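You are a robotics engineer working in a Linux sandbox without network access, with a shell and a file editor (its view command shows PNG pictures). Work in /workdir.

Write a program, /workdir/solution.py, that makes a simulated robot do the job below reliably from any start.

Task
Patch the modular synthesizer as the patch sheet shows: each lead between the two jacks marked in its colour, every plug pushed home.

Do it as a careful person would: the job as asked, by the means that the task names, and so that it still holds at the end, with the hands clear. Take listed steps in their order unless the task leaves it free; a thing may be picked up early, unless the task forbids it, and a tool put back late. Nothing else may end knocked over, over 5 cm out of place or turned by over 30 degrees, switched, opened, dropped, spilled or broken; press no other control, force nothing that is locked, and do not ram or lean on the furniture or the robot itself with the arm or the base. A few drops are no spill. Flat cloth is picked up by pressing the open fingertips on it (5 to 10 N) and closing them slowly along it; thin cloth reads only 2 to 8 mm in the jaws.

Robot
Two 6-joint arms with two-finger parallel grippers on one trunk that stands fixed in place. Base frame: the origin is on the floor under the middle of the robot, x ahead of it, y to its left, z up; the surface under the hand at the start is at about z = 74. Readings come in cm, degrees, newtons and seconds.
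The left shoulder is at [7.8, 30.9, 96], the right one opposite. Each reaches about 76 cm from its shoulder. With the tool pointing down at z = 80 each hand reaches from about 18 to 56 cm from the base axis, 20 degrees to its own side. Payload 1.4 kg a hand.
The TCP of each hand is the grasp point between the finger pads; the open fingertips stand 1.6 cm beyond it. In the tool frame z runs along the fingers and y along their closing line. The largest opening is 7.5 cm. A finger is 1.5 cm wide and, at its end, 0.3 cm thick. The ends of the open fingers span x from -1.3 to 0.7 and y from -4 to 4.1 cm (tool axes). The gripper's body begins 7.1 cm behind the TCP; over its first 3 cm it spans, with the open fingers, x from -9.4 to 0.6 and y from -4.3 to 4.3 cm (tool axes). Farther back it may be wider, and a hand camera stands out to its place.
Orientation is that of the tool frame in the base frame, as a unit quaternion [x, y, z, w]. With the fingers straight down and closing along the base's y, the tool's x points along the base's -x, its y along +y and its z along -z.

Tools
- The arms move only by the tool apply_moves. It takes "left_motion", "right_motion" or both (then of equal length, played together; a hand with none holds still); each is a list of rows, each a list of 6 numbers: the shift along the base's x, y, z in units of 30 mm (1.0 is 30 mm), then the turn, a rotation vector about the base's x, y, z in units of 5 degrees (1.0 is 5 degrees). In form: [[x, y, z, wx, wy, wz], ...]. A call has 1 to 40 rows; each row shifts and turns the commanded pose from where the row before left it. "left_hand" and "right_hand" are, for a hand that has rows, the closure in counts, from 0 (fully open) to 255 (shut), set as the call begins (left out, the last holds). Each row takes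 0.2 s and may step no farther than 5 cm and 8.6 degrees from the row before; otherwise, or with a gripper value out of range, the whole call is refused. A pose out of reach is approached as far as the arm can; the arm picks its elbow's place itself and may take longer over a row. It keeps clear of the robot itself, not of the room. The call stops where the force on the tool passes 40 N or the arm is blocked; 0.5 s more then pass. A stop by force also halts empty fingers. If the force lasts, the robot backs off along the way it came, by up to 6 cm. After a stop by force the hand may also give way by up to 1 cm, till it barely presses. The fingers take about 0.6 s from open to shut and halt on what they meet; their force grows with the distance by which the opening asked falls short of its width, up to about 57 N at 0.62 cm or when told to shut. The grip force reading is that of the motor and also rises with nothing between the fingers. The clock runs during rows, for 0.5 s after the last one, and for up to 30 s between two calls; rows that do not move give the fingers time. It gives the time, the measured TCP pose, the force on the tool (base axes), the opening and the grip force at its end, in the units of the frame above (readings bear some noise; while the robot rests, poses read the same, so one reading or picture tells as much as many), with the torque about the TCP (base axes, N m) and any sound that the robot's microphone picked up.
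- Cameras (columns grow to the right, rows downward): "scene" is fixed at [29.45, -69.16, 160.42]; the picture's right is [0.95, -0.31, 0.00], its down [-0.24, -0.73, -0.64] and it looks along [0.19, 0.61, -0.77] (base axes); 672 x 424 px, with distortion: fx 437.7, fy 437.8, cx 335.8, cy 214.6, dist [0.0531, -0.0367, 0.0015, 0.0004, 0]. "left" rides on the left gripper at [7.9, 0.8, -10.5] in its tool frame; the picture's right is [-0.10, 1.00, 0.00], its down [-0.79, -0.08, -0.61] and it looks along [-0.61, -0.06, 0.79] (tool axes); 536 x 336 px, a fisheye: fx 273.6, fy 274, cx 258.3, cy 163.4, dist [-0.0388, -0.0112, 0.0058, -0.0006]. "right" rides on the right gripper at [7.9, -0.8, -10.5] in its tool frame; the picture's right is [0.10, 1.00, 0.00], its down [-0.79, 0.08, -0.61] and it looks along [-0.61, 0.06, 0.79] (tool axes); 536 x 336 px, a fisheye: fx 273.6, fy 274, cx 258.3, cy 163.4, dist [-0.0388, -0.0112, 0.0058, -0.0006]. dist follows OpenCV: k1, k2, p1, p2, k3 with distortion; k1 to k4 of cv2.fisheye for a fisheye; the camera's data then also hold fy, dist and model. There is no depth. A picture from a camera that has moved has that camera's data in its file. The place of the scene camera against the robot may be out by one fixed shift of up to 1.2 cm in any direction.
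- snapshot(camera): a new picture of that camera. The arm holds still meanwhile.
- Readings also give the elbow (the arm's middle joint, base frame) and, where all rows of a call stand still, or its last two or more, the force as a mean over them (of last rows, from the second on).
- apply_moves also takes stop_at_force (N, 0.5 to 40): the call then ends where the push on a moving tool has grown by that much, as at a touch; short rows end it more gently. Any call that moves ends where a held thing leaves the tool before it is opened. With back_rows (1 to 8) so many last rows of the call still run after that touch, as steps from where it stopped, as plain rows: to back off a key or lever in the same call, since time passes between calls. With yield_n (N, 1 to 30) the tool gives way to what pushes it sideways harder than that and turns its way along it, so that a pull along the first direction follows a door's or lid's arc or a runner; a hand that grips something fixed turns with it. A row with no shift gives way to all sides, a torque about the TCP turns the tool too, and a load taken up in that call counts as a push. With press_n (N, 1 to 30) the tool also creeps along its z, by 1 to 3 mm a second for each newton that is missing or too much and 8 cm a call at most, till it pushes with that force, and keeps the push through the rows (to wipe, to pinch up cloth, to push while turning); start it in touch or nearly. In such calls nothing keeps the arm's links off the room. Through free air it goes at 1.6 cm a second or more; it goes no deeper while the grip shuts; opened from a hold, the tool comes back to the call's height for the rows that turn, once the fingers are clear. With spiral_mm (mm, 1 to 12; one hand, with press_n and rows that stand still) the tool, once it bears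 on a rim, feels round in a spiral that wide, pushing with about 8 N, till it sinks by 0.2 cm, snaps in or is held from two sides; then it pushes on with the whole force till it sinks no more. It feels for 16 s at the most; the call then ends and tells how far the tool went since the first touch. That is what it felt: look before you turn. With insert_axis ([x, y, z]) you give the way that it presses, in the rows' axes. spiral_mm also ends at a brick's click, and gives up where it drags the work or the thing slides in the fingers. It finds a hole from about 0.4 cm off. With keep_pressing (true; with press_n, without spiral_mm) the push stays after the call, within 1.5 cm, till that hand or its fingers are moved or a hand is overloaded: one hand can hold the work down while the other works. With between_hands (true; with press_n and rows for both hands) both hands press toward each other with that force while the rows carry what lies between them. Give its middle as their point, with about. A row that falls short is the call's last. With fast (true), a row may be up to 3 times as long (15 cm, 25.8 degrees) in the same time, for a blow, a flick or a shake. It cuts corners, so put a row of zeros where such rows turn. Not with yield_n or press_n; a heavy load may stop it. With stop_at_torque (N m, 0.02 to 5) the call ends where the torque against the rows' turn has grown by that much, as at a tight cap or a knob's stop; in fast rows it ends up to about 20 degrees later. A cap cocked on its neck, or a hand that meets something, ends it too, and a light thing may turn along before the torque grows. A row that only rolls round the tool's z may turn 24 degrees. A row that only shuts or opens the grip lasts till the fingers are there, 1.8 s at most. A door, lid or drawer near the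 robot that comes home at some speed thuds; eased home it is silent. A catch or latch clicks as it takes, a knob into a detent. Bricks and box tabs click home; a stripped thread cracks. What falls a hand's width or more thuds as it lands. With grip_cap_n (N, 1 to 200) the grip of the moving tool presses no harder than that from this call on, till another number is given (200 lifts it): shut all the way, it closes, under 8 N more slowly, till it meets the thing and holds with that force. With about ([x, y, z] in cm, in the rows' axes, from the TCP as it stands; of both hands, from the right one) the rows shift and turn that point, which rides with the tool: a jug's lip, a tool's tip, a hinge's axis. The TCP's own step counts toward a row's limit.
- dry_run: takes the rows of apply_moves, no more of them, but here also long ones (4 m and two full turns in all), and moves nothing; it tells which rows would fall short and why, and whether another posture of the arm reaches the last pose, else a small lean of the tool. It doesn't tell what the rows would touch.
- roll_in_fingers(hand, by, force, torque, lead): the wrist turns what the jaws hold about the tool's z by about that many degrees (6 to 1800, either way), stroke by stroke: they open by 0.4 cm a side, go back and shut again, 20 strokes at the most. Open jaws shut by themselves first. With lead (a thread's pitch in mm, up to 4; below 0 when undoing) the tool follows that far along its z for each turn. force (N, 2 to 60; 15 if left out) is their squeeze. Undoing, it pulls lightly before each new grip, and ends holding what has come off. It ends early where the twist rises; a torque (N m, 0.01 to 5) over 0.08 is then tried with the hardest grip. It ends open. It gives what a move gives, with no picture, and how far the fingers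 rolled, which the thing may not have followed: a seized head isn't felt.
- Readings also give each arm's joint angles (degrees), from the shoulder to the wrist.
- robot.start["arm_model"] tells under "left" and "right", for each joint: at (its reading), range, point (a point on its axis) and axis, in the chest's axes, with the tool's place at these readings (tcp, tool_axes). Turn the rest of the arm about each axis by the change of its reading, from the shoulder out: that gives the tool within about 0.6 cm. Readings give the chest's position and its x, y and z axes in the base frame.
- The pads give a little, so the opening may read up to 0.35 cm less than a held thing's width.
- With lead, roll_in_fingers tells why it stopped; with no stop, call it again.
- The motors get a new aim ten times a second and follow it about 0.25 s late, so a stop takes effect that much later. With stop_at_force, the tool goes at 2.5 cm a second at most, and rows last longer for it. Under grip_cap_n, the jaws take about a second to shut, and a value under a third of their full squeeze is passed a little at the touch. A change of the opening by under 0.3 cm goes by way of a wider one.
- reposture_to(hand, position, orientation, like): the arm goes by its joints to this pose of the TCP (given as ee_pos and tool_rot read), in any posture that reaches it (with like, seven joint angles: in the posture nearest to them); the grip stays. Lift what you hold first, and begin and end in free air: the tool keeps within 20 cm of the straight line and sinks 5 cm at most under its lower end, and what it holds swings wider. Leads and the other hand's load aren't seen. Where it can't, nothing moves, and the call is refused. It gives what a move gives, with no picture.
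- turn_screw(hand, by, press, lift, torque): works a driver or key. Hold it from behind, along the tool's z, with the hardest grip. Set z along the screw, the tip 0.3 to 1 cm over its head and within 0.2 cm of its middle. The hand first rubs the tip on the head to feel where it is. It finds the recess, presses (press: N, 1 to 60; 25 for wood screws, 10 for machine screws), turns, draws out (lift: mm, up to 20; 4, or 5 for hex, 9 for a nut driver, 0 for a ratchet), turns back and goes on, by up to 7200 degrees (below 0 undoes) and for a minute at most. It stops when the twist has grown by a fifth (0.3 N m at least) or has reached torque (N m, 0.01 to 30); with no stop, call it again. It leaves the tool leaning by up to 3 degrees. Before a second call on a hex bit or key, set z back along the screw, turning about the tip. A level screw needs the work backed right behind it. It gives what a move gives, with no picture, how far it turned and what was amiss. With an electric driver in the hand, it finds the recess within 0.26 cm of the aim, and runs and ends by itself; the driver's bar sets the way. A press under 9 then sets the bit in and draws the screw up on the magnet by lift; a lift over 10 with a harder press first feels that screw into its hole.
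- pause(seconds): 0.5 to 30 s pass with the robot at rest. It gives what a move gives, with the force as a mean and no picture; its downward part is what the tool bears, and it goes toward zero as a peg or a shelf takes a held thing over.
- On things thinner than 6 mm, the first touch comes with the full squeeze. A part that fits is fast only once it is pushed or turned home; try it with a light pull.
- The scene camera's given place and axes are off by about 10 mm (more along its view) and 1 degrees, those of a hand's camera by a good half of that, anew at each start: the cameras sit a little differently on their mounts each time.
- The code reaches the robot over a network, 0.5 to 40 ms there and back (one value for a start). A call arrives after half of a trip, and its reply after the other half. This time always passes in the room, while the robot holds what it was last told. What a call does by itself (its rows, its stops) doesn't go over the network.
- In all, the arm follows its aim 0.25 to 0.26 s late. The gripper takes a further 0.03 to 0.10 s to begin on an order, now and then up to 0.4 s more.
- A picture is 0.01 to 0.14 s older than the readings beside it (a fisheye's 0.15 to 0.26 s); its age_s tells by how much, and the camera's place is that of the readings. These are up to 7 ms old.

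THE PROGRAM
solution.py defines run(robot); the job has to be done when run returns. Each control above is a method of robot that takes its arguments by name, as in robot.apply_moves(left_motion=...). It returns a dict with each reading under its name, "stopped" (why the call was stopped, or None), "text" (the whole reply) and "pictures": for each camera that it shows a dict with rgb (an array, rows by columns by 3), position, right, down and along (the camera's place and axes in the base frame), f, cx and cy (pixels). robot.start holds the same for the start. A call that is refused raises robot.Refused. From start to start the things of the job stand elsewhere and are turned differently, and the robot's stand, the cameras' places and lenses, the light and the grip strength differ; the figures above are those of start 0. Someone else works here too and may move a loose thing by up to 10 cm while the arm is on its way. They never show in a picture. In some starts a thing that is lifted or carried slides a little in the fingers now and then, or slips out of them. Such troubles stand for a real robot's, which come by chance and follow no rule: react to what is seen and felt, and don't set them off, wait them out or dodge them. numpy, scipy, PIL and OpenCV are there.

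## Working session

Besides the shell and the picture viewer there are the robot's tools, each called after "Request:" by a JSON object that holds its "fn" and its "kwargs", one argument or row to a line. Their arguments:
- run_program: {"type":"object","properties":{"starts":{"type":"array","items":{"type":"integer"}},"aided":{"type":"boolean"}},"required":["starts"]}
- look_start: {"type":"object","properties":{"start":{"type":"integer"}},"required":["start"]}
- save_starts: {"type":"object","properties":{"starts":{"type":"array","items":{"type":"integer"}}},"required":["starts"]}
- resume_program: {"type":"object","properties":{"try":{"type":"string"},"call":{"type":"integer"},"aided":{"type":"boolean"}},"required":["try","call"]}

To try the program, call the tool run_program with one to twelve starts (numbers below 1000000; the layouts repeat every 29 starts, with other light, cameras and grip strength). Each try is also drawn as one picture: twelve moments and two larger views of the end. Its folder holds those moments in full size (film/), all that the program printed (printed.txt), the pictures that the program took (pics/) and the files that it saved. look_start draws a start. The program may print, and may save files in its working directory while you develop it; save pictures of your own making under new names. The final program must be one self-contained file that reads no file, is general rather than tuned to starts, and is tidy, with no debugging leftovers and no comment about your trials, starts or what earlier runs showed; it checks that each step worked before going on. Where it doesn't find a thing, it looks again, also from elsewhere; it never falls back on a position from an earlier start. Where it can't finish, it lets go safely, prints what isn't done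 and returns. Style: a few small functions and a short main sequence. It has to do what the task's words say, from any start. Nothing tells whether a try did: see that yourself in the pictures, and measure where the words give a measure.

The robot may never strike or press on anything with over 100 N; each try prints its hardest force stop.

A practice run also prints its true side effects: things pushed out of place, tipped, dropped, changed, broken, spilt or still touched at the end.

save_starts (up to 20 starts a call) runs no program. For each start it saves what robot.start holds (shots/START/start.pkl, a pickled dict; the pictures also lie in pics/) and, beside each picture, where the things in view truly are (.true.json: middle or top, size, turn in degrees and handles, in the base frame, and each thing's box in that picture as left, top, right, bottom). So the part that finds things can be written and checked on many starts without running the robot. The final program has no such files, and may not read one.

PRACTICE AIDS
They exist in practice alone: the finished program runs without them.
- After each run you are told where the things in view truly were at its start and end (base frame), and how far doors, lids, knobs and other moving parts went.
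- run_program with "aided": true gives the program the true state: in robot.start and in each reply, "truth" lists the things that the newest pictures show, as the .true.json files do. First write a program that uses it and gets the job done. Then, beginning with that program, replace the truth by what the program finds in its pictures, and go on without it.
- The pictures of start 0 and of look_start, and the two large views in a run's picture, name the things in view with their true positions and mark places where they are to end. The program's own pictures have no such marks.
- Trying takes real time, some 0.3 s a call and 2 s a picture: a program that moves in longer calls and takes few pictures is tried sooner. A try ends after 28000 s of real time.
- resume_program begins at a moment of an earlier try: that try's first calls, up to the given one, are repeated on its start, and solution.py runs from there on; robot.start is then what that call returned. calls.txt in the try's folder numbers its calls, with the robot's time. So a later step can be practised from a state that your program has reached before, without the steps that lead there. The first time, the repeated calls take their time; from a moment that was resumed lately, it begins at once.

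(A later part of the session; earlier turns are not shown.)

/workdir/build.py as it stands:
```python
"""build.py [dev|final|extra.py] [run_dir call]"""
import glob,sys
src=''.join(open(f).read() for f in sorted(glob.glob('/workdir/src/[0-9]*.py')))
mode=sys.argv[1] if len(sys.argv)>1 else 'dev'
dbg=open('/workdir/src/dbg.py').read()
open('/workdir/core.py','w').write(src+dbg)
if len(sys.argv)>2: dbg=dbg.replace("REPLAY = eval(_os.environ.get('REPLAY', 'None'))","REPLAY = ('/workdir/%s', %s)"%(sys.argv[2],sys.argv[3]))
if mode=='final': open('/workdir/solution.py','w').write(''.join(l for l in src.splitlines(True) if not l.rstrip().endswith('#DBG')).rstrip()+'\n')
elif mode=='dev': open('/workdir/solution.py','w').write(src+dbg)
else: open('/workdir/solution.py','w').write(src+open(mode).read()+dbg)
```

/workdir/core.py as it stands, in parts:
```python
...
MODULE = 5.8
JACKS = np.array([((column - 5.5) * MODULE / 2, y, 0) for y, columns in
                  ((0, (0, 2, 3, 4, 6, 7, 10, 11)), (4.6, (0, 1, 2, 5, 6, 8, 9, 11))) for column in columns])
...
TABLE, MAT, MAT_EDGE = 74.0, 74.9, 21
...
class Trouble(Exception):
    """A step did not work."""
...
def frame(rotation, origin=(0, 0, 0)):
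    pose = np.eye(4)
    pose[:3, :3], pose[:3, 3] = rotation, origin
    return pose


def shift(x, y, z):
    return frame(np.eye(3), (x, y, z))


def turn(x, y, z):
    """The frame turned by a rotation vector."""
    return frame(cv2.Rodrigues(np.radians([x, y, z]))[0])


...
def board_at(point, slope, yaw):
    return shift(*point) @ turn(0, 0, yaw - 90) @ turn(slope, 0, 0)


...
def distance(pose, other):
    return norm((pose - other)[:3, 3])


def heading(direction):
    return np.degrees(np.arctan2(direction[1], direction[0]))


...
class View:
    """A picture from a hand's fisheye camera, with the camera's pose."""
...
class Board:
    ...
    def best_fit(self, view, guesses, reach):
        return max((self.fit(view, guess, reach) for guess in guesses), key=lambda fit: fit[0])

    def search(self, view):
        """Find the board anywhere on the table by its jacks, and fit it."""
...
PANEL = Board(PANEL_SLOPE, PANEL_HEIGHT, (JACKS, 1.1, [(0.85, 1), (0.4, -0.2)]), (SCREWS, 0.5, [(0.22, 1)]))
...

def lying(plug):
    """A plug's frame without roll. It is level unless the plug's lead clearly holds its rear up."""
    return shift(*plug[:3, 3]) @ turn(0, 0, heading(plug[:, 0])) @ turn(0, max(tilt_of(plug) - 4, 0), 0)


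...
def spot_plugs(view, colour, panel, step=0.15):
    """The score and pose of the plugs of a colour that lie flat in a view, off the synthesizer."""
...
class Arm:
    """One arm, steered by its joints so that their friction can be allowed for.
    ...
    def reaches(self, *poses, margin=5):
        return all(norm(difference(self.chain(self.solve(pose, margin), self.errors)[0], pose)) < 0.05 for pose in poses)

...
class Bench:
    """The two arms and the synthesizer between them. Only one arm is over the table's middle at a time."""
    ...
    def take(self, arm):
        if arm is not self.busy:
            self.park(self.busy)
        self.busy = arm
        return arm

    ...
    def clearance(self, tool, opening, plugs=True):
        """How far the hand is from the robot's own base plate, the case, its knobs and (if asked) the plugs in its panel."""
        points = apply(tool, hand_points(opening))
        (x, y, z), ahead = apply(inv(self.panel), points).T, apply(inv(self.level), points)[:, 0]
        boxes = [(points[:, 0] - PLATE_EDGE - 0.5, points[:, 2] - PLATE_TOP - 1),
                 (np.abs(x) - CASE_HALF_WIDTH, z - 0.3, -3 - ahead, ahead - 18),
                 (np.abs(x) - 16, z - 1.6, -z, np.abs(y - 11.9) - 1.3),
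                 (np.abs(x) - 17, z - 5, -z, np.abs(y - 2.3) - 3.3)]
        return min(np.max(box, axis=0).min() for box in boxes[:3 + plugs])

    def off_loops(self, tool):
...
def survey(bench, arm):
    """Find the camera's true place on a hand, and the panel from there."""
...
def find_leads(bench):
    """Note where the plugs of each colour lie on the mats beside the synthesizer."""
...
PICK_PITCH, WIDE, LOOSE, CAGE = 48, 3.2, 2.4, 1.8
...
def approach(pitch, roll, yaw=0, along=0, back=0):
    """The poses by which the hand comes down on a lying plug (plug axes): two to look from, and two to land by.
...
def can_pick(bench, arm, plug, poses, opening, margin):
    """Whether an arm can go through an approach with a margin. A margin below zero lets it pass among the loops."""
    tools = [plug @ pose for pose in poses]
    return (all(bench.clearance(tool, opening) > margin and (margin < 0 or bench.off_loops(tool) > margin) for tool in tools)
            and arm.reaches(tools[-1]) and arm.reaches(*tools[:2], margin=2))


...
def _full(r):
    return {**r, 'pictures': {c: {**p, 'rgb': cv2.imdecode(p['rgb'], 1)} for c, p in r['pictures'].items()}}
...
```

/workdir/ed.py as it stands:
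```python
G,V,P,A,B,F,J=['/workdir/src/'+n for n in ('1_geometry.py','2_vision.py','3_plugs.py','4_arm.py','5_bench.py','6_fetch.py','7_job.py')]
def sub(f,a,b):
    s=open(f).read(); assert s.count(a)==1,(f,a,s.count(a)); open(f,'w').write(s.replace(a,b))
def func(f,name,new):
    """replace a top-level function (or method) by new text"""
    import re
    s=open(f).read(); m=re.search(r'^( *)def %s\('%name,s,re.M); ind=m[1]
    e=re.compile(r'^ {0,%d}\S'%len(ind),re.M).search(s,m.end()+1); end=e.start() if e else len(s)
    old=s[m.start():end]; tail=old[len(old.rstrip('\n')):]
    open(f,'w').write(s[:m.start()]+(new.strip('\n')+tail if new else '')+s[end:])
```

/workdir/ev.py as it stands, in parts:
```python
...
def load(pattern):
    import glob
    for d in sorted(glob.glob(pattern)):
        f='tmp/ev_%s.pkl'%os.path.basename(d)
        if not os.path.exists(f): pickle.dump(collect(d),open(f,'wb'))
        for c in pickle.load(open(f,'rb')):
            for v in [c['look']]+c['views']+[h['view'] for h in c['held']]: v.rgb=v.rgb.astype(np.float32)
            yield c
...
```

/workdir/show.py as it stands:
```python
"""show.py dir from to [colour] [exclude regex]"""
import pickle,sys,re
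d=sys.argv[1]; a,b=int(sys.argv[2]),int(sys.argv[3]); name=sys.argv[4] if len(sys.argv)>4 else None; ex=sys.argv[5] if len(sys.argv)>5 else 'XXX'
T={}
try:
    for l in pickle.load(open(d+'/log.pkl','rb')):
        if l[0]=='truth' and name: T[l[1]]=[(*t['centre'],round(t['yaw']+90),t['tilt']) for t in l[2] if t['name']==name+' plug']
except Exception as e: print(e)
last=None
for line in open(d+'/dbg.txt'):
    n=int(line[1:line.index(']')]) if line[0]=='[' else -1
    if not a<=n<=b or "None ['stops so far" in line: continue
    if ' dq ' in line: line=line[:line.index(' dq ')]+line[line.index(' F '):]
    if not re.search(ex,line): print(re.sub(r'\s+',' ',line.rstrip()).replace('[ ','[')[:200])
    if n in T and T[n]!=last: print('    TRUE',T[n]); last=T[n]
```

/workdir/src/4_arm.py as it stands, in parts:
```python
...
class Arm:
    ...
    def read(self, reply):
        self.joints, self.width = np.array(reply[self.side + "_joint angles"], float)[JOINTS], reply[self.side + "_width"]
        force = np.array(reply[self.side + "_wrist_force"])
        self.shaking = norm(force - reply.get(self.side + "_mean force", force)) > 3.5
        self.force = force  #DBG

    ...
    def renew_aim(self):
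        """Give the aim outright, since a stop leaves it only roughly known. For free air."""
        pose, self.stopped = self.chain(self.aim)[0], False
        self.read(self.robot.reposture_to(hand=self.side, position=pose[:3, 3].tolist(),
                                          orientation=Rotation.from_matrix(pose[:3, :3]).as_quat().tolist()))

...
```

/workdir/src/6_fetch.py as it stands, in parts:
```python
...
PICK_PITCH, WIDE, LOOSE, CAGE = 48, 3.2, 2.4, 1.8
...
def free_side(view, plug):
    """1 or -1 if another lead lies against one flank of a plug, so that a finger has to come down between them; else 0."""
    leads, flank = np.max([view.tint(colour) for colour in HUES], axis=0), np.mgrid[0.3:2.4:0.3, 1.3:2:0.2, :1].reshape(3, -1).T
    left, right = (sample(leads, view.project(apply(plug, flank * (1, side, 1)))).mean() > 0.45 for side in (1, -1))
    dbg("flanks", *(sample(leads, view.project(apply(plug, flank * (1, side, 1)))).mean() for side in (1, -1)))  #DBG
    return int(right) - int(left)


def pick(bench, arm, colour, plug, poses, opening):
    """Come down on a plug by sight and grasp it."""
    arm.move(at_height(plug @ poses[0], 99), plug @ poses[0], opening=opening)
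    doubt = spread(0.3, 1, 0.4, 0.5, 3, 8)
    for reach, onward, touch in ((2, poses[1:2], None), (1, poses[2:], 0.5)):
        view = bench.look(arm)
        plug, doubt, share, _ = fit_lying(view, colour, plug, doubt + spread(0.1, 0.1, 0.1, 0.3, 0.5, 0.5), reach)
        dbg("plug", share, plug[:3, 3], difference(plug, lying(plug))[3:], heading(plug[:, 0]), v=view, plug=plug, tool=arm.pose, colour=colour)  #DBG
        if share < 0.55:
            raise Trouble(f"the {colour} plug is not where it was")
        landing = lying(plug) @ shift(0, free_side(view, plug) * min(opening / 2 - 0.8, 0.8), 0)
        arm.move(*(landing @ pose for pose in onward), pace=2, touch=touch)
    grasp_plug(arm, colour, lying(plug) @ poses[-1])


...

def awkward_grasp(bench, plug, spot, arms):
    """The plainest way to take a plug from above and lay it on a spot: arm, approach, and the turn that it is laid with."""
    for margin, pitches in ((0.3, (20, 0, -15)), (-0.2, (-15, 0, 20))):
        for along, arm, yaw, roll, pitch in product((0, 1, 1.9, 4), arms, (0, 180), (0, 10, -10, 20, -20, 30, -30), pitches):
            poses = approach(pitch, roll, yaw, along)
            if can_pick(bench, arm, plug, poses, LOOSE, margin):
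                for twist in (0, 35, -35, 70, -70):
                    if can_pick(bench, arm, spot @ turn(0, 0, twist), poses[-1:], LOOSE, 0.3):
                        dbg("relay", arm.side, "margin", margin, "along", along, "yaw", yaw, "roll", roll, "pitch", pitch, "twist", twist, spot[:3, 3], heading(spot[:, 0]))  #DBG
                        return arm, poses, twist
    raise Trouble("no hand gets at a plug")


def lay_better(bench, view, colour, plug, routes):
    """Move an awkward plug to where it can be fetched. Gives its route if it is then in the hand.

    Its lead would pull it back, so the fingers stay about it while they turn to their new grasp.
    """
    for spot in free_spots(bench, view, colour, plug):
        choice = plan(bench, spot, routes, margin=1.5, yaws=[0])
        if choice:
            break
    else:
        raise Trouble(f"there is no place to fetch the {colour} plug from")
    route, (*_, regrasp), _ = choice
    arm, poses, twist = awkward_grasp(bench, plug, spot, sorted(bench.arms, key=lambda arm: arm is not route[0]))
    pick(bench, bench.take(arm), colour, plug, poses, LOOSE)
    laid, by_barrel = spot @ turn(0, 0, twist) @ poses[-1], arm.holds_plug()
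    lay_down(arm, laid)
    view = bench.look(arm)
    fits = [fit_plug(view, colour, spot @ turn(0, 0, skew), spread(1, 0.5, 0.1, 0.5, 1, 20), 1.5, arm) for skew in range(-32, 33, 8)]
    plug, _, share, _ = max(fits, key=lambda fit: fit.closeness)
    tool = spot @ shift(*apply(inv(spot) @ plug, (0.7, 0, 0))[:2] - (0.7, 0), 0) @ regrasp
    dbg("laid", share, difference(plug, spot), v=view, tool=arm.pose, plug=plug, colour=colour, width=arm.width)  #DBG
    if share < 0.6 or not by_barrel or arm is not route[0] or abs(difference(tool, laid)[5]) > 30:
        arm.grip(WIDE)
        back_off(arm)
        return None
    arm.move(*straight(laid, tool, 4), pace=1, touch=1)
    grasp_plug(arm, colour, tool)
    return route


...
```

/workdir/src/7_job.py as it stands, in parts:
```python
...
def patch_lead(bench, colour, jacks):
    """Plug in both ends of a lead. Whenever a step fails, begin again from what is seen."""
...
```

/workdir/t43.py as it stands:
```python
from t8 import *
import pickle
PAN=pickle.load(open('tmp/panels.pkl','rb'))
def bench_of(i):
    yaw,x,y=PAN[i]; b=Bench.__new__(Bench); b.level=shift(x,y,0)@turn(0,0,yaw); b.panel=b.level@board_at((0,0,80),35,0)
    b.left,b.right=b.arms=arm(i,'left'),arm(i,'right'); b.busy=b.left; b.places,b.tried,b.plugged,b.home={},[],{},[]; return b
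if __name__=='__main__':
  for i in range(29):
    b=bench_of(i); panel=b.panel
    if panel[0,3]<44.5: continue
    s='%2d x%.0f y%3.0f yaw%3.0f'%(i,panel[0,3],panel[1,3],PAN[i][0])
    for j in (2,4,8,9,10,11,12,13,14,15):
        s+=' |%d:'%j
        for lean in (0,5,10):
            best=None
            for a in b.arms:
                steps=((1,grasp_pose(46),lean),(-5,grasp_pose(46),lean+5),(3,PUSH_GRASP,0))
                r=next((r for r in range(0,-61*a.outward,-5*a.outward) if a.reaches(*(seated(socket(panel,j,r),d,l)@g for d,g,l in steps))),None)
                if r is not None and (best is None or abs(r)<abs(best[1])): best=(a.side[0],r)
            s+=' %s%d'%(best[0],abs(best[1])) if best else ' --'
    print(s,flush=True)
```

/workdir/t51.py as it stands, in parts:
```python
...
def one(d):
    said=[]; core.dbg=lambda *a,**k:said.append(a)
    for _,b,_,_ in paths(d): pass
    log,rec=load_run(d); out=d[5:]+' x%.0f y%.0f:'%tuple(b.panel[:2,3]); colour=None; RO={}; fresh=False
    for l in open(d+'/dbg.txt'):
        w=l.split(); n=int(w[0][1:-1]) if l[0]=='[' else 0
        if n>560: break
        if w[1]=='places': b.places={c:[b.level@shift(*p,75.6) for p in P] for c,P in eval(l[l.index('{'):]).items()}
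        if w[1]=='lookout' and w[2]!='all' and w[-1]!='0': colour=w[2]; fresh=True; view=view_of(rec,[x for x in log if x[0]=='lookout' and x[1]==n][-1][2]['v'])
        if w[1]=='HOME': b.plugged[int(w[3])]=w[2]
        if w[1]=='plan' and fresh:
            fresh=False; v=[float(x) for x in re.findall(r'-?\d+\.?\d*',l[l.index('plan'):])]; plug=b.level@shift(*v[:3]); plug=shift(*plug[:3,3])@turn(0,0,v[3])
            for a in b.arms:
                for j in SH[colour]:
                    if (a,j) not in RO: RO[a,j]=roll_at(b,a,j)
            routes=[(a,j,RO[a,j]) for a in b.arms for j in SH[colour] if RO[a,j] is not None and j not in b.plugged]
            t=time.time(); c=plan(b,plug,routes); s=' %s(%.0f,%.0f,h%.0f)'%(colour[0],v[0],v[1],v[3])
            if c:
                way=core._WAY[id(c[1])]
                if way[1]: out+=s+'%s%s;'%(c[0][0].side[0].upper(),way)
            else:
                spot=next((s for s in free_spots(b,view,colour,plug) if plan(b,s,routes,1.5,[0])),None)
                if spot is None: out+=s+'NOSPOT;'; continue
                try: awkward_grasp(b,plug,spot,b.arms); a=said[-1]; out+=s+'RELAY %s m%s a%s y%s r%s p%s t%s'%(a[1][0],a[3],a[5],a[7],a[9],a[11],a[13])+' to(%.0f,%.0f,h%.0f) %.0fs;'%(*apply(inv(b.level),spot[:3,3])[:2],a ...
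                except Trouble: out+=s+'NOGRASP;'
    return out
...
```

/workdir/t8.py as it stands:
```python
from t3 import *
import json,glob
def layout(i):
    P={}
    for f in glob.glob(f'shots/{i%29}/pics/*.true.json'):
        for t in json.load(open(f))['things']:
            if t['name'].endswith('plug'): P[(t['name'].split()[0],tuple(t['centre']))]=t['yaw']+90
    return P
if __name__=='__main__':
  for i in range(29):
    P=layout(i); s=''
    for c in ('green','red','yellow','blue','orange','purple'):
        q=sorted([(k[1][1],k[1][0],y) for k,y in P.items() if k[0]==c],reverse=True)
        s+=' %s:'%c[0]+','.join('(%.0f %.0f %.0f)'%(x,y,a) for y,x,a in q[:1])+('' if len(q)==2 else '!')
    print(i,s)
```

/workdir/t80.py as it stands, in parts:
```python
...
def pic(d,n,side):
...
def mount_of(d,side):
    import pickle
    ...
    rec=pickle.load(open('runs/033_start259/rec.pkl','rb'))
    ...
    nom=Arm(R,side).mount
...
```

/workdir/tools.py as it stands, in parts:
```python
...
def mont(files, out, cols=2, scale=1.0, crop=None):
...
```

```bash
cd /workdir && grep -h "relay" runs/02[4-9]*/dbg.txt runs/03[0-3]*/dbg.txt | awk '{print $3,$5,$7,$9,$11,$13,$15}' | sort | uniq -c | sort -rn | head -30; grep -B3 -A12 "relay" runs/024_start46/dbg.txt | grep -v "errors\|marks\|spot" | cut -c1-150 | head -20
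cat > t93.py <<'E'
from t43 import *
import core; core.dbg=lambda *a,**k:None
b=bench_of(11); b.plugged={2:'yellow'}; b.failed=None
for ahead,aside,hd in ((-2,19.3,25),(0,19.8,15),(3,19.9,10),(-4,18,30),(1,20.2,0)):
    plug=b.level@shift(ahead,aside,74.7)@turn(0,0,hd); print('plug',ahead,aside,hd)
    for along in (0,1.9,-2.5,-4,-5.5,-7):
        print('  ',along,[(roll,pitch) for roll in (0,10,-10,20,-20,30,-30) for pitch in (35,20,0,-15) if can_pick(b,b.left,plug,approach(pitch,roll,0,along),LOOSE,0.3)])
E
python3 build.py dev; python3 t93.py
```

```text
     11 left 0.30 0 0 0 0 0
      5 right 0.30 0 180 -20 20 70
      4 right 0.30 0 180 20 -15 -70
      4 right 0.30 0 0 0 20 0
      4 left 0.30 0 0 0 -15 0
      4 left -0.20 0 0 -30 20 -35
      3 right 0.30 0 180 30 20 -35
      3 right 0.30 0 180 -30 20 70
      3 right 0.30 0 0 0 0 0
      3 left 0.30 0 180 20 -15 -35
      2 right 0.30 4 180 -30 20 70
      2 right 0.30 4 0 30 20 0
      2 right 0.30 0 0 30 -15 0
      2 right 0.30 0 0 20 0 0
      2 right 0.30 0 0 10 -15 0
      2 right -0.20 4 0 30 20 0
      2 right -0.20 0 0 30 20 0
      2 left -0.20 0 180 -20 -15 35
      1 right 0.30 4 180 -30 0 0
      1 right 0.30 4 180 -20 20 70
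      1 right 0.30 1 180 -30 20 35
      1 right 0.30 0 180 20 20 -35
      1 right 0.30 0 180 0 20 35
      1 right 0.30 0 180 -30 0 70
      1 right 0.30 0 180 -30 -15 0
      1 right 0.30 0 0 0 -15 0
      1 right 0.30 0 0 0 -15 -35
      1 right -0.20 0 0 20 20 0
      1 left 0.30 4 180 -30 20 35
      1 left 0.30 1 180 30 20 -35
[257] lookout orange right 1
[257] plan [ -5.16 -18.45  74.7 ] -15.20 []
[257] plan [ -5.43 -22.53  75.6 ] -15.20 [(175, 'left', 14, -35, 0), (181, 'right', 14, 45, 0)]
[257] relay right margin -0.20 along 0 yaw 0 roll 30 pitch 20 twist 0 [46.36 -7.96 75.6 ] -15.20
[258]   move right 11 [42.35 -8.18 83.18] err [-0.21 -0.06 -0.18] [ 0.02  0.51 -0.04] dq [  0.     9.76  10.41 -20.17  -0.     0.  ] qerr [-0.05  0.12
[259] plug 0.57 [46.44 -3.18 74.92] [-0.08  4.13  0.  ] -17.26
[260]   move right 4 [44.99 -5.81 79.6 ] err [-0.08 -0.18 -0.08] [-0.22  0.43  0.04] dq [  3.8    8.75  -2.69 -10.28   5.93   5.4 ] qerr [-0.2   0.05 
[261] plug 0.73 [45.99 -3.74 75.56] [ 0.73 11.16 -0.07] -11.29
[262]   move right 8 [46.49 -4.53 76.89] err [0.05 0.03 0.08] [ 0.11 -0.23 -0.29] dq [ 1.06  3.42 -1.19 -2.36  0.6   0.88] qerr [ 0.06 -0.14  0.17 -0.
[263]   move right 2 [46.45 -4.54 76.49] err [ 0.01  0.02 -0.02] [-0.08 -0.04  0.01] dq [-0.06  0.65 -0.13 -0.23 -0.21 -0.29] qerr [ 0.06  0.05 -0.07 
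[265]   move right 15 [46.77 -8.82 77.11] err [ 0.02 -0.    0.26] [0.28 0.13 0.03] dq [-0.    2.64  0.33 -2.97 -0.   -0.  ] qerr [-0.14 -0.38 -0.1   0
--
[273] lookout orange right 2
[273] plan [ -2.82 -19.76  75.05] -47.62 []
[273] plan [ -5.43 -22.53  75.6 ] -47.62 [(195, 'left', 14, -35, 10), (201, 'right', 14, 45, 10)]
[273] relay right margin 0.30 along 0 yaw 0 roll 10 pitch -15 twist 0 [46.36 -7.96 75.6 ] -47.62
[274]   move right 14 [48.75 -7.5  84.89] err [ 0.06  0.09 -0.  ] [ 0.22 -0.17 -0.05] dq [  0.     3.13  15.34 -18.47   0.    -0.  ] qerr [ 0.02 -0.03
[275] plug 0.93 [47.97 -5.   75.02] [ 0.12  3.65 -0.  ] -43.74
[276]   move right 4 [47.84 -6.36 80.32] err [-0.1  -0.06 -0.11] [-0.24  0.2   0.06] dq [ 0.97  6.2   0.37 -4.35 -2.85 -3.35] qerr [ 0.03  0.1   0.03 
[277] plug 0.86 [47.77 -4.85 74.95] [ 0.15  5.31 -0.01] -43.49
plug -2 19.3 25
   0 []
   1.9 [(-30, -15)]
   -2.5 []
   -4 [(-20, 35)]
   -5.5 [(-10, 20), (-20, 35), (-20, 20), (-30, 20)]
   -7 [(-20, 20), (-30, 0)]
plug 0 19.8 15
   0 []
   1.9 [(-30, -15)]
   -2.5 []
   -4 []
   -5.5 [(-20, 35)]
   -7 [(-10, 20), (-20, 35), (-20, 20), (-30, 20)]
plug 3 19.9 10
   0 []
   1.9 []
   -2.5 []
   -4 []
   -5.5 []
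   -7 []
plug -4 18 30
   0 []
   1.9 []
   -2.5 [(-20, 35), (-30, 20)]
   -4 [(-20, 35), (-20, 20), (-30, 0)]
   -5.5 [(-10, 35), (-20, 20), (-30, 0)]
   -7 [(-20, 0), (-30, 0)]
plug 1 20.2 0
   0 []
   1.9 []
   -2.5 []
   -4 []
   -5.5 []
   -7 [(-10, 35), (-20, 35), (-20, 20), (-30, 20), (-30, 0)]
```

```bash
cd /workdir && cat > t93.py <<'E'
from t43 import *
import core; core.dbg=lambda *a,**k:None
b=bench_of(11); b.plugged={2:'yellow'}; b.failed=None; print(b.level[:3,3],heading(b.level[:,0]))
plug=b.level@shift(-2,19.3,74.7)@turn(0,0,25)
for along in (-2.5,-4,-5.5):
  for pitch in (48,35,20):
    for roll in (0,-10):
        tools=[plug@p for p in approach(pitch,roll,0,along)]
        print(along,pitch,roll,np.round([b.clearance(t,LOOSE) for t in tools],1),np.round([b.clearance(t,LOOSE,False) for t in tools],1),b.left.reaches(tools[-1]),b.left.reaches(*tools[:2],margin=2))
E
python3 t93.py; cat > t94.py <<'E'
from t80 import *
import pickle
d='runs/034_start301'
rec=pickle.load(open('runs/033_start259/rec.pkl','rb'))
class R: start=core._full(rec[0][2])
np.set_printoptions(precision=2,suppress=True)
side='left'; m=mount_of(d,side); arm=Arm(R,side); nom=arm.mount
for n in (54,80):
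    p=pic(d,n,side); cam=frame(Rotation.from_matrix(np.transpose([p[k] for k in ('right','down','along')])).as_matrix(),p['position'])
    tool=cam@inv(nom); v=View(p,tool@m); c,seen,_=PANEL.search(v)
    c,seen,_=PANEL.best_fit(v,[seen@shift(x,0,0) for x in (0,-MODULE,MODULE)],1)
    panel=board_at((40,0,80),35,0); v.pose=panel@inv(seen)@v.pose
    for s,pl in spot_plugs(v,'yellow',panel): print(n,c,s,pl[:3,3]-(40,0,0),heading(pl[:,0]))
E
python3 t94.py
```

```text
[41.8  4.2  0. ] 5.0
-2.5 48 0 [ 1.4 -0.2 -0.9 -1. ] [ 1.4  0.2 -0.6 -0.6] True True
-2.5 48 -10 [ 0.7  0.5 -0.4 -0.6] [ 0.7  0.5 -0.4 -0.6] True True
-2.5 35 0 [ 1.9  0.1 -0.9 -1.2] [ 3.4  0.2 -0.9 -1.2] True True
-2.5 35 -10 [ 2.4  0.6 -0.6 -0.9] [ 2.5  0.6 -0.6 -0.9] True True
-2.5 20 0 [ 0.8  0.2 -1.2 -1.2] [ 5.2  0.2 -1.2 -1.2] True True
-2.5 20 -10 [ 1.3  0.6 -0.8 -1. ] [ 4.6  0.6 -0.8 -1. ] True True
-4 48 0 [ 1.3 -0.3 -0.2 -0.6] [1.3 1.  0.8 0.8] True True
-4 48 -10 [0.7 0.8 0.4 0. ] [0.7 1.4 0.9 0.8] True True
-4 35 0 [ 2.8 -0.4 -0.9 -1. ] [3.2 1.  0.4 0. ] True True
-4 35 -10 [2.5 0.9 0.5 0.3] [2.5 1.4 0.7 0.3] True True
-4 20 0 [ 1.7 -0.1 -0.2 -0.9] [ 5.3  1.  -0.2 -0.9] True True
-4 20 -10 [ 2.2  1.   0.2 -0.6] [ 4.6  1.3  0.2 -0.6] True True
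-5.5 48 0 [1.3 0.6 0.9 0.3] [1.3 1.9 1.4 1.4] True True
-5.5 48 -10 [0.7 1.  1.  0.9] [0.7 1.2 1.  1.2] True True
-5.5 35 0 [ 3.2  0.1 -0.3 -1.2] [3.2 2.  1.6 1.2] True True
-5.5 35 -10 [ 2.5  0.7  0.3 -0.1] [2.5 1.8 1.6 1.6] True True
-5.5 20 0 [ 2.6 -0.5 -0.7 -0.9] [5.3 2.1 0.9 0.1] True True
-5.5 20 -10 [3.1 0.6 0.5 0.3] [4.6 2.5 1.3 0.6] True True
54 34 0.9450467709526195 [-0.94 19.21 74.7 ] 17.30134117146654
54 34 0.42317387231388137 [-6.66 17.05 74.7 ] -150.0
54 34 0.2611144149755185 [-15.93   1.85  74.7 ] -40.0
54 34 0.4073148078100459 [-2.31 18.71 74.7 ] -170.0
80 34 0.9412266603025958 [-0.94 19.19 74.7 ] 16.47216670900083
80 34 0.39202326464625614 [-15.93   1.98  74.7 ] -40.0
80 34 0.48180674314147487 [-7.32 16.79 74.7 ] -160.0
80 34 0.4578390872903741 [-2.93 18.53 74.7 ] -170.0
80 34 0.3739109355632586 [ 0.56 19.39 74.7 ] -110.0
```

```bash
cd /workdir && python3 t51.py 'runs/033_start2[345]*' > tmp/plan_before.txt 2>&1; python3 - <<'E'
from ed import *
sub(B,'''                 (np.abs(x) - 16, z - 1.6, -z, np.abs(y - 11.9) - 1.3),
                 (np.abs(x) - 17, z - 5, -z, np.abs(y - 2.3) - 3.3)]
        return min(np.max(box, axis=0).min() for box in boxes[:3 + plugs])
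''','''                 (np.abs(x) - 16, z - 1.6, -z, np.abs(y - 11.9) - 1.3)]
        if plugs and self.plugged:
            taken = JACKS[list(self.plugged), 0]
            boxes.append((taken.min() - 2 - x, x - taken.max() - 2, np.abs(x) - 17, z - 5, -z, np.abs(y - 2.3) - 3.3))
        return min(np.max(box, axis=0).min() for box in boxes)
''')
func(F,'awkward_grasp','''
def awkward_grasp(bench, plug, spot, arms):
    """The plainest way to take a plug from above and lay it on a spot: arm, approach, and the turn that it is laid with.

    Off the mats a finger may find no room beside the plug, so there, as after a vain try, its lead is taken if it can be.
    """
    by_plug, by_lead = (((0, 1, 1.9, 4), (0, 180), (0, 10, -10, 20, -20, 30, -30), (20, 0, -15)),
                        ((-3, -4.5, -6, -7.5), (0,), (0, 10, -10), (40, 20)))
    turns = (plug[2, 3] < MAT + 0.3) + sum(distance(plug, place) < 2.5 for place in bench.tried[:-1])
    for (alongs, *angles), margin in product((by_lead, by_plug) if turns % 2 else (by_plug, by_lead), (0.3, -0.2)):
        for along, arm, yaw, roll, pitch in product(alongs, arms, *angles):
            poses = approach(pitch if margin > 0 or along < 0 else 5 - pitch, roll, yaw, along)
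            if can_pick(bench, arm, plug, poses, LOOSE, margin):
                for twist in (0, 35, -35, 70, -70):
                    if can_pick(bench, arm, spot @ turn(0, 0, twist), poses[-1:], LOOSE, 0.3):
                        dbg("relay", arm.side, "margin", margin, "along", along, "yaw", yaw, "roll", roll, "pitch", pitch, "twist", twist, spot[:3, 3], heading(spot[:, 0]))  #DBG
                        return arm, poses, twist
    raise Trouble("no hand gets at a plug")
''')
sub(F,"    pick(bench, bench.take(arm), colour, plug, poses, LOOSE)\n","    pick(bench, bench.take(arm), colour, plug, poses, WIDE if poses[-1][0, 3] < -2 else LOOSE)\n")
E
cat > x13.py <<'E'
import pickle as _p2
def run(robot):
    real = robot.start; robot.start = _p2.load(open('/workdir/shots/301/start.pkl', 'rb'))
    for c, p in robot.start['pictures'].items(): p.update(call=0, cam=c)
    bench = Bench(robot); bench.busy = bench.left
    for arm in bench.arms:
        arm.read(real); arm.aim = arm.joints; arm.renew_aim()
    survey(bench, bench.left); survey(bench, bench.right); find_leads(bench)
    bench.plugged, bench.home = {2: 'yellow'}, [2]
    bench.places['yellow'] = [shift(46.1 - 1.5, y, 75.6) for y in (28.5, 32.7)]
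    patch_lead(bench, 'yellow', [2, 4])
E
python3 build.py x13.py; python3 t51.py 'runs/033_start2[345]*' > tmp/plan_after.txt 2>&1; diff tmp/plan_before.txt tmp/plan_after.txt | head -30; wc -l tmp/plan_after.txt; cat t51.py
```

```text
2c2
< 033_start235 x34 y24: b(4,-27,h-34)L(0, 8); g(-2,27,h70)RELAY l m0.3 a0 y0 r0 p0 t0 to(3,28,h38) 0s;
---
> 033_start235 x34 y24: g(-2,27,h70)RELAY l m0.3 a0 y0 r0 p0 t0 to(3,28,h38) 0s;
11 tmp/plan_after.txt
"""re-plan the recorded picks with the present planner"""
from t31 import *
import core,glob,time
from multiprocessing import Pool
SH=dict(red=[8,10],blue=[9,13],green=[11,12],orange=[14,15],yellow=[2,4],purple=[5,6])
def one(d):
    said=[]; core.dbg=lambda *a,**k:said.append(a)
    for _,b,_,_ in paths(d): pass
    log,rec=load_run(d); out=d[5:]+' x%.0f y%.0f:'%tuple(b.panel[:2,3]); colour=None; RO={}; fresh=False
    for l in open(d+'/dbg.txt'):
        w=l.split(); n=int(w[0][1:-1]) if l[0]=='[' else 0
        if n>560: break
        if w[1]=='places': b.places={c:[b.level@shift(*p,75.6) for p in P] for c,P in eval(l[l.index('{'):]).items()}
        if w[1]=='lookout' and w[2]!='all' and w[-1]!='0': colour=w[2]; fresh=True; view=view_of(rec,[x for x in log if x[0]=='lookout' and x[1]==n][-1][2]['v'])
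        if w[1]=='HOME': b.plugged[int(w[3])]=w[2]
        if w[1]=='plan' and fresh:
            fresh=False; v=[float(x) for x in re.findall(r'-?\d+\.?\d*',l[l.index('plan'):])]; plug=b.level@shift(*v[:3]); plug=shift(*plug[:3,3])@turn(0,0,v[3])
            for a in b.arms:
                for j in SH[colour]:
                    if (a,j) not in RO: RO[a,j]=roll_at(b,a,j)
            routes=[(a,j,RO[a,j]) for a in b.arms for j in SH[colour] if RO[a,j] is not None and j not in b.plugged]
            t=time.time(); c=plan(b,plug,routes); s=' %s(%.0f,%.0f,h%.0f)'%(colour[0],v[0],v[1],v[3])
            if c:
                way=core._WAY[id(c[1])]
                if way[1]: out+=s+'%s%s;'%(c[0][0].side[0].upper(),way)
            else:
                spot=next((s for s in free_spots(b,view,colour,plug) if plan(b,s,routes,1.5,[0])),None)
                if spot is None: out+=s+'NOSPOT;'; continue
                try: awkward_grasp(b,plug,spot,b.arms); a=said[-1]; out+=s+'RELAY %s m%s a%s y%s r%s p%s t%s'%(a[1][0],a[3],a[5],a[7],a[9],a[11],a[13])+' to(%.0f,%.0f,h%.0f) %.0fs;'%(*apply(inv(b.level),spot[:3,3])[:2],a[15],time.time()-t)
                except Trouble: out+=s+'NOGRASP;'
    return out
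if __name__=='__main__':
    for o in Pool(2).imap(one,sorted(sum((glob.glob(p) for p in sys.argv[1:]),[]))): print(o,flush=True)
```

Request:
{"fn": "resume_program", "kwargs": {
  "try": "034_start301",
  "call": 40,
  "aided": true
}}

```text
start 301: the program ran to its end; ended at 227 s after 70 calls; force stops 1, the hardest at 41 N; side effects: none; picture: runs/037_start301/film.png
truly, at the start (base frame, cm): red patch lead middle [31.5, 39.0, 75.2]; red plug middle [46.1, 41.1, 75.6], turned -90.0 degrees; red plug middle [46.1, 36.9, 75.6], turned -90.0 degrees; blue patch lead middle [30.5, -22.3, 75.2]; blue plug middle [44.9, -19.1, 75.6], turned -85.0 degrees; blue plug middle [45.2, -23.3, 75.6], turned -85.0 degrees; yellow patch lead middle [31.5, 30.6, 75.2]; yellow plug middle [46.1, 32.7, 75.6], turned -90.0 degrees; yellow plug middle [46.1, 28.5, 75.6], turned -90.0 degrees; green patch lead middle [31.5, 47.4, 75.2]; green plug middle [46.1, 49.5, 75.6], turned -90.0 degrees; green plug middle [46.1, 45.3, 75.6], turned -90.0 degrees; purple patch lead middle [31.8, -39.1, 75.2]; purple plug middle [46.2, -35.8, 75.6], turned -85.0 degrees; purple plug middle [46.5, -40.0, 75.6], turned -85.0 degrees; orange patch lead middle [31.2, -30.7, 75.2]
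truly, at the end (base frame, cm): red patch lead middle [31.5, 39.0, 75.2]; red plug middle [46.1, 41.1, 75.6], turned -90.0 degrees; red plug middle [46.1, 36.9, 75.6], turned -90.0 degrees; blue patch lead middle [30.5, -22.3, 75.2]; blue plug middle [44.9, -19.1, 75.6], turned -85.0 degrees; blue plug middle [45.2, -23.3, 75.6], turned -85.0 degrees; yellow patch lead middle [29.3, 6.0, 86.3]; yellow plug middle [41.1, 2.8, 80.7], turned -79.0 degrees; yellow plug middle [40.5, 11.4, 80.8], turned -82.0 degrees; green patch lead middle [31.5, 47.4, 75.2]; green plug middle [46.1, 49.5, 75.6], turned -90.0 degrees; green plug middle [46.1, 45.3, 75.6], turned -90.0 degrees; purple patch lead middle [31.8, -39.1, 75.2]; purple plug middle [46.2, -35.8, 75.6], turned -85.0 degrees; purple plug middle [46.5, -40.0, 75.6], turned -85.0 degrees; orange patch lead middle [31.2, -30.7, 75.2]
the left arm stopped short
real time 127 s, cpu 17 s
```

```bash
cd /workdir && python3 show.py runs/037_start301 12 50 2>&1 | grep -v "errors\|marks\|spot" | cut -c1-200; python3 - <<'E'
import core,pickle
from tools import mont
rec=pickle.load(open('runs/037_start301/rec.pkl','rb'))
import cv2
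ims=[]
for n,(k,kw,r) in enumerate(rec):
    if k=='snapshot' and 14<n<52:
        im=core._full(r)['pictures'][kw['camera']]['rgb'][:,:,::-1].copy(); cv2.putText(im,str(n),(3,14),0,0.5,(0,255,255),1); ims.append(im)
mont(ims,'tmp/m.png',4,0.75)
E
```

```text
[12] lookout all left 0
[12] lookout all left 0
[12] places {'red': [[4.0, 33.0], [5.0, 37.0]], 'orange': [[-1.0, -32.0], [-1.0, -36.0]], 'yellow': [[-1.0, 19.0]], 'green': [[5.0, 41.0], [5.0, 45.0]], 'blue': [[-1.0, -23.0], [-1.0, -28.0]], 'purple
[13] move left 2 [35.5 35.73 98.58] err [-0.31 -0.06 -0.42] [-0.17 0.91 0.08] F [-7.4 0.5 -4.5] w 7.49
[14] lookout yellow left 2
[14] plan [-1.11 19.37 74.7 ] 21.34 []
[14] plan [-3.06 24.03 75.6 ] 21.34 [(208, 'left', 4, 0, (0, 0))]
[14] relay left margin 0.30 along -4.50 yaw 0 roll 0 pitch 40 twist 35 [36.63 27.85 75.6 ] 21.34
[15] move left 13 [29.85 20.04 84.48] err [-0.49 0.03 -0.22] [0.07 0.68 0.35] F [-0.7 -1.1 2.9] w 3.23
[16] plug 0.88 [39.13 23.4 74.87] [-0.02 1.64 0. ] 20.17
[16] flanks 0.12 0.93
[17] move left 5 [34.52 22.75 80.17] err [-0.35 0.07 -0.2 ] [0.29 0.66 -0.19] F [0.1 -1.7 3.9] w 3.23
[18] plug 0.72 [39.17 23.46 74.75] [-0. 2.21 0. ] 20.73
[18] flanks 0.08 1.00
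[19] move left 8 [34.38 22.84 76.12] err [-0.39 0.19 0.49] [0.86 -0.33 0.25] F [-7.7 1.3 20.1] w 3.17
[20] move left 4 [35. 22.14 76.1 ] err [-0.06 0.24 0.77] [1.45 -1. -0.26] F [-14.6 5.6 20.4] w 1.73
[21] move left 4 [35.03 22.21 75.95] err [-0.03 0.31 1.22] [1.52 -1.03 -0.11] F [-18.5 2.5 32.6] w 1.74
[22] !! apply_moves stopped in row 6 (left hand): the force on the tool passed its limit at 41 N (the readings are from after the stop); the commanded pose is now the measured one ['stopped in row 6 (
[22] TROUBLE the left arm stopped short
[24] !! apply_moves None ["left hand out of reach, approached as far as the arm can: row 5 (row 5: the arm would meet the robot's body; short by 0.8 cm and 0.0 degrees)"]
[26] !! apply_moves None ["left hand out of reach, approached as far as the arm can: row 2 (row 2: the arm would meet the robot's body; short by 0.4 cm and 0.0 degrees)"]
[28] move left 9 [28.19 22.07 95.67] err [0.15 -0.18 0.67] [-0.5 -1. 0.68] F [0.8 1.8 -3.9] w 2.47
[30] move left 9 [35.96 10.71 98.82] err [0.12 0.01 -0.18] [-0.14 -0.11 -0.04] F [-6.9 4.2 -3.2] w 7.49
[32] move left 13 [24.95 52.1 100.12] err [-0.05 0.1 0.12] [0.13 -0.07 0.37] F [5.1 4.9 2.9] w 7.49
[33] move right 21 [36.88 -3.5 98.63] err [-0.09 -0.25 -0.37] [-0.65 0.74 -0.05] F [-7.4 -6.9 -4.7] w 7.49
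[34] final
[34] final
[34] seen yellow 2 [0.79 0.8 ]
[35] move right 16 [25.28 -52.74 99.81] err [0.28 -0.74 -0.19] [-0.33 0.41 -0.24] F [5.1 -3.4 4.1] w 7.49
[36] move left 7 [35.69 35.55 99.1 ] err [-0.13 -0.24 0.1 ] [-0.62 -0.08 -0.33] F [5.9 1.2 4.3] w 7.49
[37] lookout yellow left 2
[37] plan [-0.12 19.65 74.7 ] 24.91 []
[37] plan [0.94 24.03 75.6 ] 24.91 []
[37] plan [-3.06 24.03 75.6 ] 24.91 [(258, 'left', 4, 0, (0, 0))]
[37] relay left margin 0.30 along 1.90 yaw 0 roll -30 pitch 20 twist 0 [36.63 27.85 75.6 ] 24.91
[38] move left 14 [37.45 28.19 83.2 ] err [-0.04 0.07 -0.16] [-0.09 0.43 0.1 ] F [0.9 0.6 3.5] w 2.37
[39] plug 0.92 [39.76 23.65 75.11] [-0.03 -2.87 -0. ] 25.94
[39] flanks 0.00 0.41
[40] move left 4 [40.31 27.09 79.8 ] err [-0.18 0.03 -0.07] [-0.26 0.3 0.2 ] F [0. 1.3 4.5] w 2.37
[41] plug 0.95 [39.61 23.56 75.06] [-0.06 -3.22 -0. ] 26.27
[41] flanks 0.00 0.34
[42] move left 7 [42.16 25.11 76.86] err [0.62 -0.2 0.55] [-0.48 -1.37 -0.26] F [-5.6 -0.5 5.4] w 2.36
[43] move left 4 [41.86 25.34 76.36] err [0.33 0.03 0.35] [-0.19 -0.94 -0.1 ] F [-1.4 -0.3 7.3] w 1.74
[45] move left 14 [38.33 29.41 77.27] err [-0.26 -0.15 0.42] [-0.66 0.4 -0.16] F [-2.9 1. 9.9] w 1.20
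[47] laid 0.73 [-0.15 -0.52 0.01 0. 0.86 5.92]
[48] move left 30 [37.01 27.35 76.68] err [0.43 0.01 0.29] [-0.17 -1.18 0.41] F [0.5 1.1 6.3] w 1.78
[49] move left 3 [37.36 27.19 76.66] err [0.78 -0.15 0.57] [-0.21 -2.05 -0.08] F [1.8 1.2 6.7] w 1.78
[50] move left 4 [37.68 27.11 76.59] err [1.1 -0.23 1.1 ] [-0.17 -3.68 0.32] F [-1.8 0.3 11. ] w 1.78
```

View /workdir/tmp/m.png

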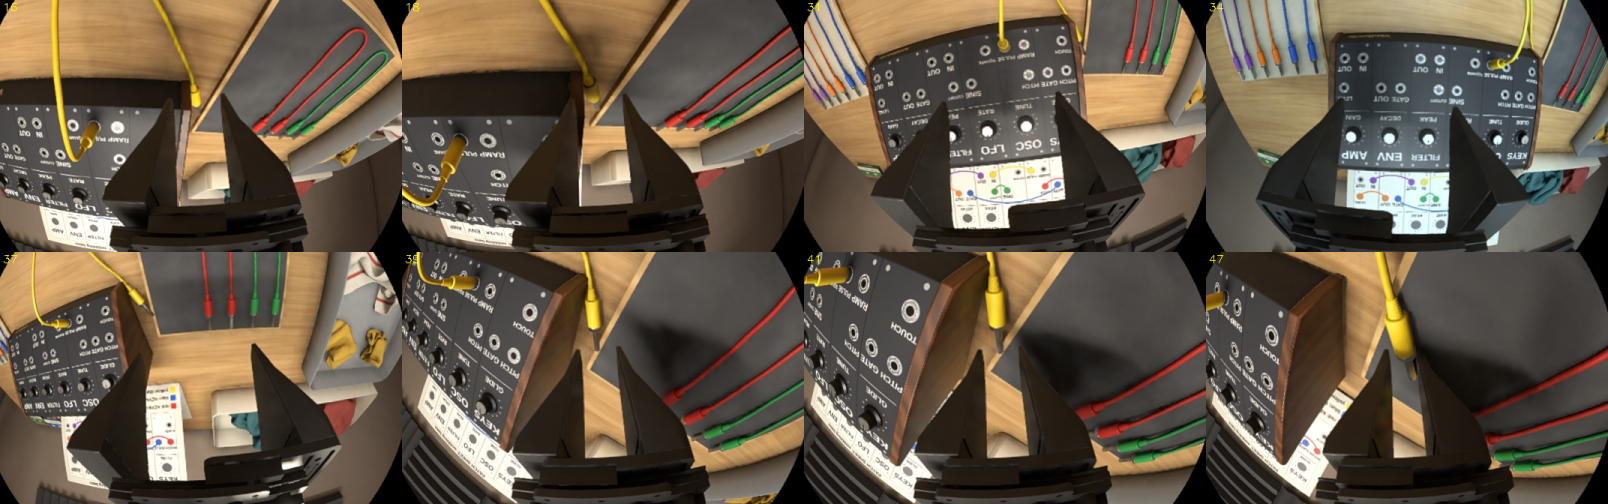

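```bash
cd /workdir && python3 - <<'E'
from ed import *
func(F,'awkward_grasp','''
def awkward_grasp(bench, plug, spot, arms):
    """The plainest way to take a plug from above and lay it on a spot: arm, approach, opening, and the turn that it is laid with.

    Off the mats a finger may find no room beside the plug, so there, as after a vain try, its lead is taken if it can be.
    """
    on_plug = [LOOSE], (0, 1, 1.9, 4), arms, (0, 180), (0, 10, -10, 20, -20, 30, -30)
    by_plug = [*product([0.3], *on_plug, (20, 0, -15)), *product([-0.2], *on_plug, (-15, 0, 20))]
    by_lead = [*product([1.2], [WIDE], (-3, -4.5, -6, -7.5), arms, [0], (0, 10, -10), (30, 15, 40))]
    lead_first = (off_mat(plug) + sum(distance(plug, place) < 2.5 for place in bench.tried[:-1])) % 2
    for margin, opening, along, arm, yaw, roll, pitch in by_lead + by_plug if lead_first else by_plug + by_lead:
        poses = approach(pitch, roll, yaw, along)
        if can_pick(bench, arm, plug, poses, opening, margin):
            for twist in (0, 35, -35, 70, -70):
                if can_pick(bench, arm, spot @ turn(0, 0, twist), poses[-1:], opening, 0.3):
                    dbg("relay", arm.side, "margin", margin, "along", along, "yaw", yaw, "roll", roll, "pitch", pitch, "twist", twist, spot[:3, 3], heading(spot[:, 0]))  #DBG
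                    return arm, poses, opening, twist
    raise Trouble("no hand gets at a plug")
''')
sub(F,"    arm, poses, twist = awkward_grasp(","    arm, poses, opening, twist = awkward_grasp(")
sub(F,"poses, WIDE if poses[-1][0, 3] < -2 else LOOSE)\n","poses, opening)\n")
sub(F,"    return int(right) - int(left)\n","    return 0 if off_mat(plug) else int(right) - int(left)\n")
sub(P,'''def lying(plug):''','''def off_mat(plug):
    return plug[2, 3] < MAT + 0.3


def lying(plug):''')
E
python3 build.py x13.py
```

```text
(no output)
```

Request:
{"fn": "resume_program", "kwargs": {
  "try": "034_start301",
  "call": 40,
  "aided": true
}}

```text
start 301: the program ran to its end; ended at 251 s after 82 calls; force stops 1, the hardest at 40 N; side effects: none; picture: runs/038_start301/film.png
truly, at the start (base frame, cm): red patch lead middle [31.5, 39.0, 75.2]; red plug middle [46.1, 41.1, 75.6], turned -90.0 degrees; red plug middle [46.1, 36.9, 75.6], turned -90.0 degrees; blue patch lead middle [30.5, -22.3, 75.2]; blue plug middle [44.9, -19.1, 75.6], turned -85.0 degrees; blue plug middle [45.2, -23.3, 75.6], turned -85.0 degrees; yellow patch lead middle [31.5, 30.6, 75.2]; yellow plug middle [46.1, 32.7, 75.6], turned -90.0 degrees; yellow plug middle [46.1, 28.5, 75.6], turned -90.0 degrees; green patch lead middle [31.5, 47.4, 75.2]; green plug middle [46.1, 49.5, 75.6], turned -90.0 degrees; green plug middle [46.1, 45.3, 75.6], turned -90.0 degrees; purple patch lead middle [31.8, -39.1, 75.2]; purple plug middle [46.2, -35.8, 75.6], turned -85.0 degrees; purple plug middle [46.5, -40.0, 75.6], turned -85.0 degrees; orange patch lead middle [31.2, -30.7, 75.2]
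truly, at the end (base frame, cm): red patch lead middle [31.5, 39.0, 75.2]; red plug middle [46.1, 41.1, 75.6], turned -90.0 degrees; red plug middle [46.1, 36.9, 75.6], turned -90.0 degrees; blue patch lead middle [30.5, -22.3, 75.2]; blue plug middle [44.9, -19.1, 75.6], turned -85.0 degrees; blue plug middle [45.2, -23.3, 75.6], turned -85.0 degrees; yellow patch lead middle [29.1, 14.0, 78.3]; yellow plug middle [41.3, 24.8, 74.7], turned -72.0 degrees; yellow plug middle [40.5, 11.4, 80.8], turned -81.0 degrees; green patch lead middle [31.5, 47.4, 75.2]; green plug middle [46.1, 49.5, 75.6], turned -90.0 degrees; green plug middle [46.1, 45.3, 75.6], turned -90.0 degrees; purple patch lead middle [31.8, -39.1, 75.2]; purple plug middle [46.2, -35.8, 75.6], turned -85.0 degrees; purple plug middle [46.5, -40.0, 75.6], turned -85.0 degrees; orange patch lead middle [31.2, -30.7, 75.2]
the left arm stopped short
the fingers missed the yellow plug
no loose yellow plug is to be seen
real time 141 s, cpu 23 s
```

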